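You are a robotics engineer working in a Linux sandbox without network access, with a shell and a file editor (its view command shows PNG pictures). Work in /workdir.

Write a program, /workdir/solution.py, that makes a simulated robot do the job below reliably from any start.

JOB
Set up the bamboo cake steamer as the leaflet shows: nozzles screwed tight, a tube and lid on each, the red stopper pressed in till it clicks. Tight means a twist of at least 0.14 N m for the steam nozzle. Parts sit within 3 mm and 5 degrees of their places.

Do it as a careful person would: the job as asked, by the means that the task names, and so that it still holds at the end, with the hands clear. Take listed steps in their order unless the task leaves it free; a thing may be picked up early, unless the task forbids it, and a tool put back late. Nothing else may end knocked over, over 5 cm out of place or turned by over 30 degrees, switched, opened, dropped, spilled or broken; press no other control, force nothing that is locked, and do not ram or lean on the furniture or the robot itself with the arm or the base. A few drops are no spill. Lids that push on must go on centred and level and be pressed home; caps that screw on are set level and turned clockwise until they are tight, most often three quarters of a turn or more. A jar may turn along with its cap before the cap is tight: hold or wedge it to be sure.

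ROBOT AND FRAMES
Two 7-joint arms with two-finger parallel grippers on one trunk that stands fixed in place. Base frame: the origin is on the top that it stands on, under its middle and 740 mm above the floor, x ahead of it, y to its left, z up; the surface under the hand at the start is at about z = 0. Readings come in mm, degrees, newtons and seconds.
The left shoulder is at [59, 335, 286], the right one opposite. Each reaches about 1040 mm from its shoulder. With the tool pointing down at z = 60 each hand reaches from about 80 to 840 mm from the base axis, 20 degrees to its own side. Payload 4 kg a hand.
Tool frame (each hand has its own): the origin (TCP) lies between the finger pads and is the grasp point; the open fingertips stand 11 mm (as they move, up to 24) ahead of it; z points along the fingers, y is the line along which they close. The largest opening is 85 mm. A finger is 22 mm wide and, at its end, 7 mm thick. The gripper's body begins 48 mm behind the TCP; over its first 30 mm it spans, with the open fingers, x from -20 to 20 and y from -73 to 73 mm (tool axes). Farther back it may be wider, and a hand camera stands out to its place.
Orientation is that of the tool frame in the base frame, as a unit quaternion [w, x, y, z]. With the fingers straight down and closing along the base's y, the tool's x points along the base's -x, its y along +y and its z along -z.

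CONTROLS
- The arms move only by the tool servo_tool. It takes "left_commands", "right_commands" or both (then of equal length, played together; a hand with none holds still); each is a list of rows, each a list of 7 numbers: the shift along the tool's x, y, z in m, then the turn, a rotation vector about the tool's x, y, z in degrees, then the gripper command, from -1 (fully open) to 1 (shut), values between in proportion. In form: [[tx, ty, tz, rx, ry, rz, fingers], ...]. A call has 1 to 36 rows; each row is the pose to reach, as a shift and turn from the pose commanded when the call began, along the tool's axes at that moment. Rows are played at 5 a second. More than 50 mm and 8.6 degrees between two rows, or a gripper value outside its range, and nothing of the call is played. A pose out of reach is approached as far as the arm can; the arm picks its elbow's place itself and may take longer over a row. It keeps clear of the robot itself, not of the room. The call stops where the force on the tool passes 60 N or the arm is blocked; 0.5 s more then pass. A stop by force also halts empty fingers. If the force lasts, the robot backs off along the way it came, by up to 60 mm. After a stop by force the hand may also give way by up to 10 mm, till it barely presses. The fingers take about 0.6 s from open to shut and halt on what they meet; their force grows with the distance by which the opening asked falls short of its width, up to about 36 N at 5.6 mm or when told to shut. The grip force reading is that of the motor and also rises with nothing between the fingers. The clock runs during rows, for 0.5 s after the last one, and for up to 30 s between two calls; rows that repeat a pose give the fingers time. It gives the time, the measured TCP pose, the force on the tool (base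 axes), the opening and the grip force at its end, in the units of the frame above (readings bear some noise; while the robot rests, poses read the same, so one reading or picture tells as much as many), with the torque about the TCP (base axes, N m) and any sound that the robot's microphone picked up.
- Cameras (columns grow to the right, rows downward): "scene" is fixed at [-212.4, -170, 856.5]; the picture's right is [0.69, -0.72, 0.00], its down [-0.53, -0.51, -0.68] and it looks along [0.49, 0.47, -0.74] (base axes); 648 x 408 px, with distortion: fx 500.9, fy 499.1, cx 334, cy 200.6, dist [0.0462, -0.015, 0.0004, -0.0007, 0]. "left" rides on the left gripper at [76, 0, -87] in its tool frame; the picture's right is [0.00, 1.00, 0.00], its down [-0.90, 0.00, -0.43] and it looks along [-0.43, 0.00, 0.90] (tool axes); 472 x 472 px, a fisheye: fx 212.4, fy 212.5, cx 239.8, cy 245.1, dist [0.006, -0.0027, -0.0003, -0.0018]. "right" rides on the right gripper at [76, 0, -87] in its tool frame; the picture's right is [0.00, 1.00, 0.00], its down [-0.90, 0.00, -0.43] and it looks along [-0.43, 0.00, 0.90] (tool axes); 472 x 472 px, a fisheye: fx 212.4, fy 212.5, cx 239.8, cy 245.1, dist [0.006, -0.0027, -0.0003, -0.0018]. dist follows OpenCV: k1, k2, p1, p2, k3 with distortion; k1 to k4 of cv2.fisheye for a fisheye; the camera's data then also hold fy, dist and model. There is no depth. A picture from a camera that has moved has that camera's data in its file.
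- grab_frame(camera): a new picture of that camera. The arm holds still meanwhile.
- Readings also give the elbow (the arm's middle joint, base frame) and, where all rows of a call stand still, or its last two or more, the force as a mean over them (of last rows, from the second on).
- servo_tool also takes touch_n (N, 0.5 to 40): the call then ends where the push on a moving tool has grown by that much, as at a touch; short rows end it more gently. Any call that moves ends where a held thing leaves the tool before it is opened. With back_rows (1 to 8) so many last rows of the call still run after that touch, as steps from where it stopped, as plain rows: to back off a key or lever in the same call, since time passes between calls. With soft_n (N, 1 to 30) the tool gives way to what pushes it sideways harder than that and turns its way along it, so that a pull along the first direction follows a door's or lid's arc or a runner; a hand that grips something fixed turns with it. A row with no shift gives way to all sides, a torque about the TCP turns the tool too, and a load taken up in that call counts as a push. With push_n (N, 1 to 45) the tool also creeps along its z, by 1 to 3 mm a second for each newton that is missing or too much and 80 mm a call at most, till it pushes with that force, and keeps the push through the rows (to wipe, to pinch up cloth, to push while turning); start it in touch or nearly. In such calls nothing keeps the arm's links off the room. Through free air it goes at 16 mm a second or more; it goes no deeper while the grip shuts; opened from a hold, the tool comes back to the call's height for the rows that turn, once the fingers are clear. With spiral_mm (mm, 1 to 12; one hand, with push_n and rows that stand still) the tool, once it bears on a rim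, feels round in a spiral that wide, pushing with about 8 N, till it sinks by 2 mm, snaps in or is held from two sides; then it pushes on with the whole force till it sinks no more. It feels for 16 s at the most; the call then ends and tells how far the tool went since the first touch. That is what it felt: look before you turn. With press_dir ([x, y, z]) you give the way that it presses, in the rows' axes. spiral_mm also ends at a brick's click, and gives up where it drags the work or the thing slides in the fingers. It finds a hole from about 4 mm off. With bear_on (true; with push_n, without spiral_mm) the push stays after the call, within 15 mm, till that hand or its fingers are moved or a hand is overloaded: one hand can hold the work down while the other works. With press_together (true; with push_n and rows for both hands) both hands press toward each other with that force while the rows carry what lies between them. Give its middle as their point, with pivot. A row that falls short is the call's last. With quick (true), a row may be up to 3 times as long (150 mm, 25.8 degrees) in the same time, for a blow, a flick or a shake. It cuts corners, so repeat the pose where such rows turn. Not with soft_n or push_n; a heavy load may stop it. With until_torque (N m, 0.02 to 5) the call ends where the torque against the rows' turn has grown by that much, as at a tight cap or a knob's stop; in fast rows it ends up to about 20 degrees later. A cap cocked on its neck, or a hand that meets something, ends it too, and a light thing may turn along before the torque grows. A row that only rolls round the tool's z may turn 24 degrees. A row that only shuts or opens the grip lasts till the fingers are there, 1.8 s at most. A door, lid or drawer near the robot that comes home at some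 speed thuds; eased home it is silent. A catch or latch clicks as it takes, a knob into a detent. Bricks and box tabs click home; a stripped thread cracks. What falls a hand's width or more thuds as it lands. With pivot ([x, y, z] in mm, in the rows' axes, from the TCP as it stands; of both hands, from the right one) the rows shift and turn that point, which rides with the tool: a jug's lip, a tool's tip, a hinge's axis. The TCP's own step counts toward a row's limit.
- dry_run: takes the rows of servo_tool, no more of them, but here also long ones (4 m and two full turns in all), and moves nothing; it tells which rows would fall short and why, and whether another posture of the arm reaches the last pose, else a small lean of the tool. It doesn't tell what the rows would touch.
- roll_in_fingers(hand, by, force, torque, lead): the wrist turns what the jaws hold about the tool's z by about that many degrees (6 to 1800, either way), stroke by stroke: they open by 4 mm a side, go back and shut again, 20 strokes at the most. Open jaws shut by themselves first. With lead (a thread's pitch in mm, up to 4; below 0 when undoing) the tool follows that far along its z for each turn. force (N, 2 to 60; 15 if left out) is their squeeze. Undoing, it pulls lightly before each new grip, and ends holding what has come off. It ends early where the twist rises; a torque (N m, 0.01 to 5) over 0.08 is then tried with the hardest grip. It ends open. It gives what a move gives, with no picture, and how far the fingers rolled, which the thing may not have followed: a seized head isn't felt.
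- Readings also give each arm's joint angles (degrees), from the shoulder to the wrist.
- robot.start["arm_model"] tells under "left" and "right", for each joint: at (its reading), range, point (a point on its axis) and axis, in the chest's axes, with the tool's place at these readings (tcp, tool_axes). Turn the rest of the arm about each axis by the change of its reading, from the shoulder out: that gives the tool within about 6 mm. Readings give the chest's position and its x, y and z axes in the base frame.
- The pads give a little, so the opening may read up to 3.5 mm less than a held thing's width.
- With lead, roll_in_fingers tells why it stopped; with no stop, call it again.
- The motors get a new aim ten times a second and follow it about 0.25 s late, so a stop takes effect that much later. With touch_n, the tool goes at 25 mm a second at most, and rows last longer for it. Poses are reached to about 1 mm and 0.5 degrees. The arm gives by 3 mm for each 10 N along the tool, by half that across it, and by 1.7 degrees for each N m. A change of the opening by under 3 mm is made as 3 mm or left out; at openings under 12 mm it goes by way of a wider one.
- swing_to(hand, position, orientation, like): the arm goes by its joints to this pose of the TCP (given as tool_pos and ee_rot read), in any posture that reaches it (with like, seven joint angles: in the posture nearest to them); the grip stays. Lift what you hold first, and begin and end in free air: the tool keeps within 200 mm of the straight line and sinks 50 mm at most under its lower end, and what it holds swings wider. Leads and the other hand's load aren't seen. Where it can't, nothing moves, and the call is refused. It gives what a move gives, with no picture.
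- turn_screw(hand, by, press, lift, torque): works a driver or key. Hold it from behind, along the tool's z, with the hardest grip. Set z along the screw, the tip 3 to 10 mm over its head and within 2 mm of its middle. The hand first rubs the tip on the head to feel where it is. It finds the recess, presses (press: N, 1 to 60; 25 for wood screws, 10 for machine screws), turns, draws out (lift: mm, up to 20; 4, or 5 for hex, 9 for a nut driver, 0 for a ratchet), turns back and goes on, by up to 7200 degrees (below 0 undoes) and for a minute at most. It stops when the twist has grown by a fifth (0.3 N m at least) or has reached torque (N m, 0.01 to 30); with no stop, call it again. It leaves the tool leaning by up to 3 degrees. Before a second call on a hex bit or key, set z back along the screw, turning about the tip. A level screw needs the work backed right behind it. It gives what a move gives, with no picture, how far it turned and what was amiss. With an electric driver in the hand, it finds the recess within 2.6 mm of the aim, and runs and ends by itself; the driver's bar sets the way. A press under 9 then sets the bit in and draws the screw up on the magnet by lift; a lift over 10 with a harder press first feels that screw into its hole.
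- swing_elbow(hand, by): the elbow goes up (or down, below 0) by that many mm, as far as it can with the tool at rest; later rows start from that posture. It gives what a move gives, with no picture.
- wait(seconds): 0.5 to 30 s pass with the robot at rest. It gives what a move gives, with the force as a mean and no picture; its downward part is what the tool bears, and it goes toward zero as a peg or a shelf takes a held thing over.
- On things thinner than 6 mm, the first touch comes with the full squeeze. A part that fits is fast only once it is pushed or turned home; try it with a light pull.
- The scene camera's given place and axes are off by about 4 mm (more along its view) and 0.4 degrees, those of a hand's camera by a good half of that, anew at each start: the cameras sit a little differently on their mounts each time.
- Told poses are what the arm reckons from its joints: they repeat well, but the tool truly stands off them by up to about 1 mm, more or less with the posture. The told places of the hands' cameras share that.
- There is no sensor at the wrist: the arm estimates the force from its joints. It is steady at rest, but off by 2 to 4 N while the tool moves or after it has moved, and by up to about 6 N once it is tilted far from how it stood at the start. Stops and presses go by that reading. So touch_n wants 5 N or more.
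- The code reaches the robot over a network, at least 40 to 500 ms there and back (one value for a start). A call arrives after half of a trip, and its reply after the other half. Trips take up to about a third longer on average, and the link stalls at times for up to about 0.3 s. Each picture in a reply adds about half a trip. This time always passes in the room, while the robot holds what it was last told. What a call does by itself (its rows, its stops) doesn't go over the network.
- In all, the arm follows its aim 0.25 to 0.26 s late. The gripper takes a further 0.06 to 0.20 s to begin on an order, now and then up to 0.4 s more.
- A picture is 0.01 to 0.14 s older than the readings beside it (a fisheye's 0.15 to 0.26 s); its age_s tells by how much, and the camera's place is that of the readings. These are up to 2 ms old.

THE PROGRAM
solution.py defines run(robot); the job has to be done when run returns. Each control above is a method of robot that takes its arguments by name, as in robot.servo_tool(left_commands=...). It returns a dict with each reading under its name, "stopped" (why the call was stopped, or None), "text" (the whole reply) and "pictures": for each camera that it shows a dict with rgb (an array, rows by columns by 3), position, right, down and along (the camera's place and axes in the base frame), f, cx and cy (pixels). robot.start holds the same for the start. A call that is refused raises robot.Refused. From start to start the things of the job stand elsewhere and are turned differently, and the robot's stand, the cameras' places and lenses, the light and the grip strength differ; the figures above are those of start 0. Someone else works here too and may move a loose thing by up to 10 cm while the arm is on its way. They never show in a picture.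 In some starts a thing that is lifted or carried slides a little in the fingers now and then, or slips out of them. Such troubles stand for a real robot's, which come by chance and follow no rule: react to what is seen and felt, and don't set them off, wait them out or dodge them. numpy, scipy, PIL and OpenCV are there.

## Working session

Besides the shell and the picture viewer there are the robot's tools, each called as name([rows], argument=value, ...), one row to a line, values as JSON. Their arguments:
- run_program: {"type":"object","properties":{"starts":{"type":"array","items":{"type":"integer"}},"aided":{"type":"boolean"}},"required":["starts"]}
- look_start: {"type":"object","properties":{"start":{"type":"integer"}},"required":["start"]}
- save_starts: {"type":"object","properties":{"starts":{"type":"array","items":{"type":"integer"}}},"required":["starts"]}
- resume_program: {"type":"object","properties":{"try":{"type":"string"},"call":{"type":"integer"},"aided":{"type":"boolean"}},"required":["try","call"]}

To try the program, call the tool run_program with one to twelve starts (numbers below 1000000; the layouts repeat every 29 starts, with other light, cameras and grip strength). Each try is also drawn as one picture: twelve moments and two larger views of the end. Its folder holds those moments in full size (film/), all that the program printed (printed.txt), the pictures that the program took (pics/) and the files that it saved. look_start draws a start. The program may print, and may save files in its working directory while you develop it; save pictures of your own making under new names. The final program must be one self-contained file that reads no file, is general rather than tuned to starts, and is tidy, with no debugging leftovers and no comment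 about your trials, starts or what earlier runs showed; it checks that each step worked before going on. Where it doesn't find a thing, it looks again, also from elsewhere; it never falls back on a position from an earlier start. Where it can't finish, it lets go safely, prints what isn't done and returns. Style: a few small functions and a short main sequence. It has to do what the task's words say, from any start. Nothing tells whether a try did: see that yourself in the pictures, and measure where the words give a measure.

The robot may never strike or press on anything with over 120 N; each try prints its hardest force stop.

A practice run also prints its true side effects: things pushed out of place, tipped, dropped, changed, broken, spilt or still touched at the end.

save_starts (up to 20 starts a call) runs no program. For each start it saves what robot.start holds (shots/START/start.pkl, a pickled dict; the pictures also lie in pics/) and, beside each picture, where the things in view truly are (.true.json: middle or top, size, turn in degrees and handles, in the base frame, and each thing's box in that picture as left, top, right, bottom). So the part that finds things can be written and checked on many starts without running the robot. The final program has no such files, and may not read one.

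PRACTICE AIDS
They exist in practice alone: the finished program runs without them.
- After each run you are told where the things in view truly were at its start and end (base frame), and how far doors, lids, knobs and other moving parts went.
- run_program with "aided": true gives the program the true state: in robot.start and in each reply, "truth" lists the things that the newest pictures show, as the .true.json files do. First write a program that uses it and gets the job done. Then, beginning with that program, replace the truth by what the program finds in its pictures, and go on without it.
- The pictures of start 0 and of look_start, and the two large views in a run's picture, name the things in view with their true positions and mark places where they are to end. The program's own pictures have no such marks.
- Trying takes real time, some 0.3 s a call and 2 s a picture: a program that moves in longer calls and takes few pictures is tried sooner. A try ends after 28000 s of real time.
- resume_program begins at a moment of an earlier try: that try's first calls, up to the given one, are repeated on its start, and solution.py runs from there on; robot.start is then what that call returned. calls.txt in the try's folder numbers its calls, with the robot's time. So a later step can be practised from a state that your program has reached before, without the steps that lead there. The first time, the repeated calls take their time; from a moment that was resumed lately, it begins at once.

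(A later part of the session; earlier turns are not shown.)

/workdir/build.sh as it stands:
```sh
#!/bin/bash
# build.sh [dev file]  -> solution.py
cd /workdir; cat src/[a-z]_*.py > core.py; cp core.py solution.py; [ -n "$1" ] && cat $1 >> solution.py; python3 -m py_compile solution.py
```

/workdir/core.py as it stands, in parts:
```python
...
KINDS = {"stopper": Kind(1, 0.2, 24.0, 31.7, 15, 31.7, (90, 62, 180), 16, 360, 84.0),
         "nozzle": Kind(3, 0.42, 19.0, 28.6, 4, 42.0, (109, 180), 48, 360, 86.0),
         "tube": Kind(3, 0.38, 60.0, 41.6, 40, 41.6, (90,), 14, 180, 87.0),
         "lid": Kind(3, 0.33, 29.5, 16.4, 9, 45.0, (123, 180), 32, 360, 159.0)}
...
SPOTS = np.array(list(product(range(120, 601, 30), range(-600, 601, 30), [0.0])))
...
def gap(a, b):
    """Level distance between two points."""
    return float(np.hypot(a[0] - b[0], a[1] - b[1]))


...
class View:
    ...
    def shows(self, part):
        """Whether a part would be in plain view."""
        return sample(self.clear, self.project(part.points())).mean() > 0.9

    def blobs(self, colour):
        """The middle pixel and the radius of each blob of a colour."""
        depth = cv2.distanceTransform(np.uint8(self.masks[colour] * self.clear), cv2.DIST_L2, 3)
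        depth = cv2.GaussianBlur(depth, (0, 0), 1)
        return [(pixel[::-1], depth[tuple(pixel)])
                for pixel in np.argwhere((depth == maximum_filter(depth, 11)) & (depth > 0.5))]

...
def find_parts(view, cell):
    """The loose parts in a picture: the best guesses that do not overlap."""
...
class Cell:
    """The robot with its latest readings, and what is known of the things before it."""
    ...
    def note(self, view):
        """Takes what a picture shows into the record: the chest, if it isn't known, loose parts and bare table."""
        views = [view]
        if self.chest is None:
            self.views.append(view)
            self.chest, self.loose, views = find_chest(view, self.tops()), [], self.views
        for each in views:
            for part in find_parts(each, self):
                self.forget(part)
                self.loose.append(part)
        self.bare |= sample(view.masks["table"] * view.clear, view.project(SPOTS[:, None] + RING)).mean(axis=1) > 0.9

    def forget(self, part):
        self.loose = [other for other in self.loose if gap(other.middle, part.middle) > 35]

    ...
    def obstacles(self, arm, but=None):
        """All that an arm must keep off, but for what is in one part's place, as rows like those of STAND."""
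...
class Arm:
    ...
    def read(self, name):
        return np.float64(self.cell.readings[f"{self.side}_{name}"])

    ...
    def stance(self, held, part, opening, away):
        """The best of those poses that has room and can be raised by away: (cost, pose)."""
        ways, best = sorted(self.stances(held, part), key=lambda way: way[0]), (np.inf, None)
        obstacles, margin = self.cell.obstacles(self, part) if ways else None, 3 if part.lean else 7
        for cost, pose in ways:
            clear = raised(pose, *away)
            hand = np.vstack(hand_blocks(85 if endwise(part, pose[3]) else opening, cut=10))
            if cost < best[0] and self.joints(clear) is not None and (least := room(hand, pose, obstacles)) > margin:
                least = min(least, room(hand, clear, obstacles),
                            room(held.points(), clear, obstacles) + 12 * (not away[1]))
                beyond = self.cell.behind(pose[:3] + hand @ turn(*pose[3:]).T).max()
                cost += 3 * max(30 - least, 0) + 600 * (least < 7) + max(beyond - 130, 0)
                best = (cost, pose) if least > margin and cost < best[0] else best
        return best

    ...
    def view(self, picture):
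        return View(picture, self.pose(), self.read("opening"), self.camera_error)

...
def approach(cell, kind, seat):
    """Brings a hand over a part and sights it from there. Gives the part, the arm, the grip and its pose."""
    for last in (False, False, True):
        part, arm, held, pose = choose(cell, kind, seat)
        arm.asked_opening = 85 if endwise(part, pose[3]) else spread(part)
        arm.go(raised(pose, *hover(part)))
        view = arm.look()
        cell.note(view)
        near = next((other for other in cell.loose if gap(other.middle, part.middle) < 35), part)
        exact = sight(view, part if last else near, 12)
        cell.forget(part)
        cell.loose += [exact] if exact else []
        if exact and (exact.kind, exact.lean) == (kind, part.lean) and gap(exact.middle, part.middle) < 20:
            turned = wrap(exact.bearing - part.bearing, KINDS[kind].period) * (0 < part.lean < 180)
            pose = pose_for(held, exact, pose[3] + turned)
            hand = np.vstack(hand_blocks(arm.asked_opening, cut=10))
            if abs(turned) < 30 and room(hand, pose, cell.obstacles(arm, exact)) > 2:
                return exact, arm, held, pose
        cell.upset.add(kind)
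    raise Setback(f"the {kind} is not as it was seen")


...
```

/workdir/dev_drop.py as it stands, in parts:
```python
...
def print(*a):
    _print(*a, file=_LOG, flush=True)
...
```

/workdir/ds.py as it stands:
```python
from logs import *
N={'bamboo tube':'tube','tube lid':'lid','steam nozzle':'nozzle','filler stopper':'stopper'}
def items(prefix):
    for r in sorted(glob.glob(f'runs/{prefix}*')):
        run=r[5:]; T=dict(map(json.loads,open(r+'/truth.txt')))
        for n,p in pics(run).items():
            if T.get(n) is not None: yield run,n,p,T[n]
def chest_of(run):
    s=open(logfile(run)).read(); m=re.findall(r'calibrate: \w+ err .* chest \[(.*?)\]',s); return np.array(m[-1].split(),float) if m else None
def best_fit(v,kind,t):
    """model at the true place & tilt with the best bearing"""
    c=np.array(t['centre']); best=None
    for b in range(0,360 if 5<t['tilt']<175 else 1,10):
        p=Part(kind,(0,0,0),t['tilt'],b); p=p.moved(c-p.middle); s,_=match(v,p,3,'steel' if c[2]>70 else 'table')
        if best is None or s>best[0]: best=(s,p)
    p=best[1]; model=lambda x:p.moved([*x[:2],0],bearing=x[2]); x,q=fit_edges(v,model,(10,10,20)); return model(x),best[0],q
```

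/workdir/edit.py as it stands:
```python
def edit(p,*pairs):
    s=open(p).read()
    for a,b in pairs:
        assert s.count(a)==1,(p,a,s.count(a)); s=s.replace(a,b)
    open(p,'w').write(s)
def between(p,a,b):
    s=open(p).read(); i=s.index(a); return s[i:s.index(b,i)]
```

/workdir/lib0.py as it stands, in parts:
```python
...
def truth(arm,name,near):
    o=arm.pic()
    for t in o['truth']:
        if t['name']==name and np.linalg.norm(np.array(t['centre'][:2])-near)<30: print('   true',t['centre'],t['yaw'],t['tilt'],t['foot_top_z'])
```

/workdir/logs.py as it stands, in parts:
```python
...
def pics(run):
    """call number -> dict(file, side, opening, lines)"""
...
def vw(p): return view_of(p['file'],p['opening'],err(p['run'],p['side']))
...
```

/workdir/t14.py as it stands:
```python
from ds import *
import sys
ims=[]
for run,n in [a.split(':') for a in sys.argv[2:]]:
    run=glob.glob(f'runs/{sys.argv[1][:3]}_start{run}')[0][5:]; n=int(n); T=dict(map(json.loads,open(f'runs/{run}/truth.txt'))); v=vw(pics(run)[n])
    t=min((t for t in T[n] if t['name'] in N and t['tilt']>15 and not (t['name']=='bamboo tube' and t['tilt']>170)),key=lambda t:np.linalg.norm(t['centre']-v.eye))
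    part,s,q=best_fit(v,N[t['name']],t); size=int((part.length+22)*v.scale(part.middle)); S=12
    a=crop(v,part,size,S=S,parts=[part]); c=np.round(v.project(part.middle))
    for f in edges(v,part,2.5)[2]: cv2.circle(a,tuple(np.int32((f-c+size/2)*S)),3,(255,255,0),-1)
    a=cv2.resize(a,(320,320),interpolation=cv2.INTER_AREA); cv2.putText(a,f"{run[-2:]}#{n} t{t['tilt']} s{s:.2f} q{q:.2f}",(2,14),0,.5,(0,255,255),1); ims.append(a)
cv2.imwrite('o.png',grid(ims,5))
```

```bash
cd /workdir; grep -c "_print\|DROP" solution.py; for s in 116 113; do python3 ev.py 020_start$s '' 420 | cut -c1-470; grep "^== " runs/020_start$s/log.txt | awk '{k=$2" "$4; if(k!=p){printf "%s@%d ",k,$6}; p=k}'; echo; done
```

```text
0
020_start116
   stopper 0 c199,229r DROP |LOST #45T(232,229,16,90) c232,228/L90rh-80 put240,-150L90 |LOST #56T(184,-178,16,90) c185,-177/L90lh90 put210,-180L90 o31.6 | #72T(212,-183,16,90) c212,-182/L90lh-50 put240,-150L0 o31.6 | c244,-150l IN
   nozzle 1 c340,-48l DROP |LOST c341,-47l |LOST c342,-45l DROP |LOST c344,-31l IN
   tube 2 c489,523l DROP |LOST #264T(394,553,21,90) c393,553/L90lh-80 put330,-60L90 o40.8 | #278T(331,-109,21,90) c331,-110/L90lh-90 put300,-150L90 o79.6 | #291T(301,-146,21,90) c303,-146/L90lh-50 put330,30L0 o40.4 | c330,-60/L90lh-50 x c333,23l #314T(278,81,40,180) x c280,81l DROP |LOST #325T(225,85,21,90) c312,565l IN
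   tube 3 #354T(225,85,21,90) c223,88/L90rh-90 c225,87/L90lh60 |UNSEEN c226,87/L90lh60 c225,88/L90lh60 |UNSEEN c225,87/L90lh60 |UNSEEN c225,87/L90rh-70 c225,88/L90lh60 |UNSEEN c225,87/L90lh60 c226,87/L90lh60 |UNSEEN c225,87/L90rh-70 c226,87/L90rh-70
stopper 0@72 nozzle 1@221 nozzle 2@397 nozzle 3@559 tube 1@693 tube 2@717 tube 3@931 
020_start113
   stopper 0 c260,236r DROP |LOST #44T(147,157,15,180) c146,159/L180rh-160 put300,-180L90 o31.2 | #58T(319,-178,15,62) c320,-180/L62lh-50 put330,-150L0 o31.2 | c327,-152l IN
   nozzle 1 c395,-110l |LOST c455,-171l DROP |LOST c203,-51/L109lh-90 c202,-41/L109lh-90 x |UNSEEN c202,-42/L109lh-90 c202,-41/L109lh-90 x |UNSEEN c203,-41/L109lh-90 c202,-42/L109lh-90 c201,-41/L109lh-90 x |UNSEEN c201,-42/L109lh-90 c202,-41/L109lh-90 c173,302/L109rh-130 x |UNSEEN c671,-277/L109rh-80 c674,-292r IN
   nozzle 2 c135,194r DROP |LOST #475T(194,135,14,180) c466,557/L109lh70 c185,135/L109rh-90 c194,135/L180rh-150 put300,-150L109 o42.8 | #515T(299,-151,17,112) c299,-152/L109lh-90 put330,-90L0 o42.4 | c324,-103l IN
   tube 1 c200,-47l DROP |LOST c194,-51l IN
   tube 2 c177,307r DROP |LOST #628T(270,157,21,90) c270,156/L90rh-110 put180,210L90 o40.5 | #645T(182,210,20,90) c182,208/L90rh-50 put270,210L0 o40.5 | #661T(266,207,40,180) c264,207l IN
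   lid 2 c135,110l DROP |LOST #722T(181,209,15,123) c182,207/L123lh-140 put270,-120L123 o44.0 | #736T(274,-129,15,123) c270,-120/L123lh-70 put300,-60L0 o44.0 | c297,-78l IN
stopper 0@80 nozzle 1@212 nozzle 2@978 nozzle 3@1269 tube 1@1395 tube 2@1452 tube 3@1598 lid 1@1624 lid 2@1648 lid 3@1760 
```

```bash
cd /workdir && awk '/== lid seat 3/{f=1} f&&/pic|find_parts|fit /' runs/020_start28/log.txt | sed 's/np.float64//g; s/ODD.*//; s/ cpu.*//' | tr -s ' ' | tr '\n' ' ' | cut -c1-1100
```

```text
 #446 pic right   find_parts: []  #449 pic right   find_parts: []  #452 pic right   find_parts: []  #458 pic left   find_parts: []  #461 pic left   find_parts: []  #464 pic left   find_parts: []  #467 pic left   find_parts: []  #473 pic right   find_parts: []  #476 pic right   find_parts: []  #479 pic right   find_parts: []  #482 pic right   find_parts: []  #487 pic right   find_parts: [] fit lid 3 - no lid is found within reach  #491 pic right   #494 pic right   #497 pic right  
```

```bash
cd /workdir && awk '/== tube seat 3/{f=1} f&&/choose|sight|find_parts|fit /' runs/020_start116/log.txt | sed 's/np.float64//g; s/ cpu.*//; s/\([0-9]\)\.[0-9][0-9][0-9]*/\1/g' | tr -s ' ' | cut -c1-200 | head -14; echo; awk '/^DROP nozzle/{f=1} f&&/pic|choose|sight|find_parts|fit /' runs/020_start113/log.txt | sed 's/np.float64//g; s/ cpu.*//; s/\([0-9]\)\.[0-9][0-9][0-9]*/\1/g' | tr -s ' ' | cut -c1-220 | head -34
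```

```text
 find_parts: [('lid', 215, 148), ('nozzle', 193, 67, 109.0, (223))]
 find_parts: []
 find_parts: [('lid', 132, 208), ('lid', 215, 147), ('tube', 227, 86, 90.0, (23))]
 find_parts: [('lid', 131, 211)]
 find_parts: [('lid', 215, 147), ('nozzle', 190, 72, 109.0, (193))]
 find_parts: [('lid', 215, 147), ('tube', 227, 86, 90.0, (24)), ('lid', 132, 207), ('lid', 61, 142)]
 find_parts: [('lid', 133, 207), ('lid', 216, 146)]
 find_parts: []
 find_parts: []
 find_parts: [('tube', 225, 87, 90.0, (26)), ('lid', 59, 144), ('lid', 132, 207)]
 find_parts: [('lid', 214, 145), ('lid', 132, 205), ('lid', 60, 141), ('tube', 227, 84, 90.0, (24))]
 find_parts: [('tube', 223, 88, 90.0, (22)), ('lid', 130, 209), ('lid', 213, 147)]
 choose: tube [223.2 87.8 20.5] lean 90.0 b 23 right held lean -90 pose [223.2 87.9 30.9 52.5 0. ]
 find_parts: [('lid', 59, 144), ('lid', 131, 208), ('lid', 213, 147), ('tube', 225, 85, 90.0, (24))]

fit nozzle 1 - the nozzle is not in the fingers
 #116 pic left
 find_parts: [('nozzle', 132, 192), ('lid', 135, 110), ('lid', 200, 38), ('tube', 200, -46), ('tube', 176, 307)]
 #119 pic left
 find_parts: [('nozzle', 432, 411), ('lid', 200, 38), ('tube', 200, -47), ('nozzle', 132, 191), ('tube', 176, 307), ('tube', 462, 563)]
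 #122 pic left
 find_parts: [('nozzle', 432, 411), ('lid', 272, 567), ('tube', 199, -49), ('lid', 200, 38), ('tube', 462, 563), ('tube', 176, 307)]
 #125 pic left
 find_parts: [('tube', 199, -46), ('lid', 200, 39), ('nozzle', 132, 192), ('lid', 135, 111)]
 #128 pic left
 find_parts: [('nozzle', 432, 410), ('tube', 463, 564), ('tube', 177, 306), ('lid', 272, 568)]
 #131 pic left
 find_parts: [('nozzle', 432, 411), ('lid', 200, 38), ('tube', 199, -47), ('tube', 463, 563), ('lid', 272, 567), ('tube', 176, 307)]
 #134 pic left
 find_parts: [('nozzle', 133, 192), ('tube', 200, -46), ('lid', 200, 39), ('lid', 135, 111), ('tube', 177, 308)]
 #137 pic left
 find_parts: [('nozzle', 431, 411), ('nozzle', 203, -51, 109.0, (226))]
 choose: nozzle [203.1 -50.6 16.6] lean 109.0 b 226 left held lean -90 pose [207. -46.5 29.4 406.4 -19. ]
 #141 pic left
 find_parts: [('lid', 201, 39), ('nozzle', 134, 191), ('lid', 136, 110), ('tube', 200, -46)]
 sight tube at [200. -45.6 40.2] score 0 q 0 -> [0. 0. 0.] (0.0, -1) true [200.0, -44.0, 40.0] tilt 0 z [0.0, 80.0]
 #145 pic left
 find_parts: [('nozzle', 432, 411), ('nozzle', 132, 191), ('tube', 199, -47), ('lid', 200, 38), ('tube', 176, 307), ('tube', 462, 563)]
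 #148 pic left
 find_parts: [('nozzle', 432, 410), ('lid', 272, 567), ('tube', 463, 563), ('lid', 200, 38), ('tube', 177, 307), ('tube', 200, -48)]
 #151 pic left
 find_parts: [('tube', 199, -46), ('lid', 200, 39), ('nozzle', 132, 192), ('lid', 135, 111)]
 #155 pic left
 find_parts: [('nozzle', 432, 410), ('tube', 463, 564), ('tube', 177, 306), ('lid', 272, 568)]
 #158 pic left
 find_parts: [('nozzle', 432, 411), ('lid', 200, 38), ('lid', 273, 567), ('tube', 462, 564), ('tube', 200, -47), ('tube', 177, 307)]
 #161 pic left
 find_parts: [('nozzle', 133, 192), ('lid', 201, 39), ('tube', 200, -46), ('lid', 135, 110), ('tube', 177, 307)]
 #164 pic left
```

```bash
cd /workdir && awk '/== tube seat 3/{f=1} f&&/choose|sight|fit /' runs/020_start116/log.txt | sed 's/np.float64//g; s/ cpu.*//' | tr -s ' ' | cut -c1-170 | head -12; awk '/== tube seat 3/{f=1} f&&/choose|find_parts/' runs/020_start116/log.txt | sed 's/np.float64//g; s/ cpu.*//; s/\([0-9]\)\.[0-9][0-9][0-9]*/\1/g' | tr -s ' ' | cut -c1-170 | sed -n 13,40p | grep -E "choose|nozzle|tube"; python3 t14.py 020 116:$(grep -B2 "sight tube at \[22" runs/020_start116/log.txt | grep -o "#[0-9]* pic" | head -2 | tr -d '#pic ' | tr '\n' ' ' | sed 's/ \([0-9]\)/ 116:\1/g')
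```

```text
 choose: tube [223.2 87.8 20.5] lean 90.0 b 23 right held lean -90 pose [223.2 87.9 30.9 52.5 0. ]
 sight tube at [225.1 85.4 20.5] score 1.00 q 0.80 -> [0.1 0. 0. ] (90.0, 24) true [225.0, 85.0, 21.0] tilt 90 z [-9.0, 50.0]
 choose: tube [225.4 86.8 20.5] lean 90.0 b 27 left held lean 60 pose [221.6 83.3 29.5 222. 30. ]
 sight tube at [227. 86.1 20.5] score 0.98 q 0.75 -> [-0. -0. 0.] (90.0, 24) true [225.0, 85.0, 21.0] tilt 90 z [-9.0, 50.0]
 choose: tube [225.2 87. 20.5] lean 90.0 b 27 left held lean 60 pose [221.4 83.6 29.5 221.6 30. ]
 sight tube at [225.2 87. 20.5] score 0.95 q 0.78 -> [ 1.8 -0.5 0. ] (90.0, 24) true [225.0, 85.0, 21.0] tilt 90 z [-9.0, 50.0]
fit tube 3 - the tube is not as it was seen
 choose: tube [225.5 86.9 20.5] lean 90.0 b 27 left held lean 60 pose [221.6 83.5 29.5 221.6 30. ]
 sight tube at [226.7 86. 20.5] score 0.98 q 0.76 -> [0. 0. 0.] (90.0, 24) true [225.0, 85.0, 21.0] tilt 90 z [-9.0, 50.0]
 choose: tube [224.9 87.5 20.5] lean 90.0 b 27 left held lean 60 pose [221.1 84. 29.5 222. 30. ]
 sight tube at [226.9 86.4 20.5] score 0.98 q 0.76 -> [-0. 0. -0.] (90.0, 24) true [225.0, 85.0, 21.0] tilt 90 z [-9.0, 50.0]
 choose: tube [225.5 86.8 20.5] lean 90.0 b 26 left held lean 60 pose [221.6 83.4 29.5 221.5 30. ]
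 choose: tube [223.2 87.8 20.5] lean 90.0 b 23 right held lean -90 pose [223.2 87.9 30.9 52.5 0. ]
 find_parts: [('lid', 59, 144), ('lid', 131, 208), ('lid', 213, 147), ('tube', 225, 85, 90.0, (24))]
 find_parts: [('lid', 57, 142), ('lid', 129, 207), ('lid', 211, 145), ('tube', 224, 84, 90.0, (24))]
 find_parts: [('lid', 57, 142), ('lid', 212, 145), ('lid', 129, 207), ('tube', 224, 84, 90.0, (24))]
 find_parts: [('lid', 58, 143), ('lid', 130, 208), ('tube', 224, 85, 90.0, (23)), ('lid', 213, 146)]
 find_parts: [('lid', 215, 148), ('lid', 133, 209), ('nozzle', 192, 67, 109.0, (221))]
 find_parts: [('tube', 228, 86, 90.0, (24)), ('lid', 215, 146), ('lid', 132, 207), ('lid', 61, 142)]
 find_parts: [('lid', 132, 208), ('lid', 59, 144), ('tube', 225, 87, 90.0, (26)), ('lid', 213, 147)]
 choose: tube [225.4 86.8 20.5] lean 90.0 b 27 left held lean 60 pose [221.6 83.3 29.5 222. 30. ]
 find_parts: [('lid', 213, 145), ('lid', 131, 206), ('tube', 227, 86, 90.0, (24))]
 find_parts: [('lid', 215, 148), ('nozzle', 194, 66, 109.0, (234))]
 find_parts: [('lid', 133, 208), ('lid', 215, 147), ('tube', 227, 86, 90.0, (23))]
 find_parts: [('nozzle', 191, 66, 109.0, (220))]
 find_parts: [('lid', 132, 208), ('lid', 214, 147), ('tube', 227, 86, 90.0, (24)), ('lid', 61, 142)]
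 find_parts: [('tube', 225, 87, 90.0, (26)), ('lid', 131, 207), ('lid', 59, 144)]
 choose: tube [225.2 87. 20.5] lean 90.0 b 27 left held lean 60 pose [221.4 83.6 29.5 221.6 30. ]
 find_parts: [('lid', 213, 146), ('lid', 131, 206), ('tube', 227, 86, 90.0, (24))]
 find_parts: [('lid', 60, 142), ('lid', 214, 145), ('lid', 132, 206), ('tube', 227, 85, 90.0, (23))]
 find_parts: [('lid', 215, 148), ('nozzle', 194, 66, 109.0, (234))]
```

```bash
cd /workdir && python3 - <<'EOF'
from edit import *
p='src/c_world.py'
edit(p,(between(p,'        for each in views:','        self.bare |='),
'''        for each in views:
            self.revise(each)
'''),
('''    def forget(self, part):''','''    def revise(self, view):
        """Brings the list of loose parts up to date. Fallen ones are easily fancied, so they need close looks."""
        fitted = sum(self.stacks, [])
        wanted = {kind for kind in KINDS if fitted.count(kind) < KINDS[kind].count}
        self.upset &= wanted
        self.loose = [part for part in self.loose if part.kind in wanted
                      and not (part.lean and view.is_close(part) and view.shows(part))]
        for part in find_parts(view, self):
            rivals = [other for other in self.loose if other.kind != part.kind and gap(other.middle, part.middle) < 35]
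            if not (part.lean and rivals) or view.is_close(part):
                self.forget(part)
                self.loose.append(part)

    def forget(self, part):'''))
edit('src/b_vision.py',('''    def blobs(self, colour):''','''    def is_close(self, part):
        return np.linalg.norm(part.middle - self.eye) < 330

    def blobs(self, colour):'''))
edit('src/d_arm.py',('3 if part.lean else 7','4 if part.lean else 7'))
edit('src/e_skills.py',('cell.obstacles(arm, exact)) > 2:','cell.obstacles(arm, exact)) > 1:'))
EOF
./build.sh; cat > t35.py <<'EOF'
# replay the pictures of a step through old and new record-keeping; count false entries on record after each picture
from ds import *
import core,sys,types,importlib.util
open('core_old.py','w').write(''.join(open(f).read() for f in sorted(glob.glob('src_v6/*.py')))); import core_old
def replay(mod,run,a,b,stacks,upset):
    cell=mod.Cell.__new__(mod.Cell); cell.chest=chest_of(run); cell.loose=[]; cell.upset=set(upset); cell.stacks=stacks; cell.bare=np.zeros(len(SPOTS),bool); cell.views=[]
    T=dict(map(json.loads,open(f'runs/{run}/truth.txt'))); P=pics(run); out=''; truth=[]
    for n in sorted(P):
        if a<=n<=b:
            cell.note(vw(P[n])); truth+=T[n]
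            bad=[p for p in cell.loose if not any(N.get(t['name'])==p.kind and gap(t['centre'],p.middle)<25 for t in truth)]
            out+=f'{len(cell.loose)-len(bad)}'+'!'*len(bad)+' '
    return out
for run,a,b,st,up in (('020_start113',116,190,[['neck','stopper'],['stud'],['stud'],['stud']],{'nozzle','stopper'}),
                      ('020_start116',350,420,[['neck','stopper'],['stud','nozzle','tube'],['stud','nozzle','tube'],['stud','nozzle']],{'nozzle','stopper','tube'})):
    for mod in core_old,core: print(run,mod.__name__,replay(mod,run,a,b,st,up))
EOF
python3 t35.py
```

```text
020_start113 core_old 5 7 8 8 8 8 8 7! 8 8 8 8 8 8 8 7! 8 8 8 8 8 8 8 7! 
020_start113 core 5 7 8 8 8 8 8 8 8 8 8 8 8 8 8 8 8 8 8 8 8 8 8 8 
020_start116 core_old 3! 3! 3! 4! 4! 4! 4! 4! 4! 4! 4! 4! 4! 4! 4! 4! 4! 4! 4! 4! 4! 
020_start116 core 3 3 3 4 4 4 4 4 4 4 4 4 4 4 4 4 4 4 4 4 4 
```

```bash
cd /workdir && ./build.sh && grep -c "_print\|DROP" solution.py; awk 'length>120' solution.py | head; wc -l solution.py
```

```text
0
1138 solution.py
```

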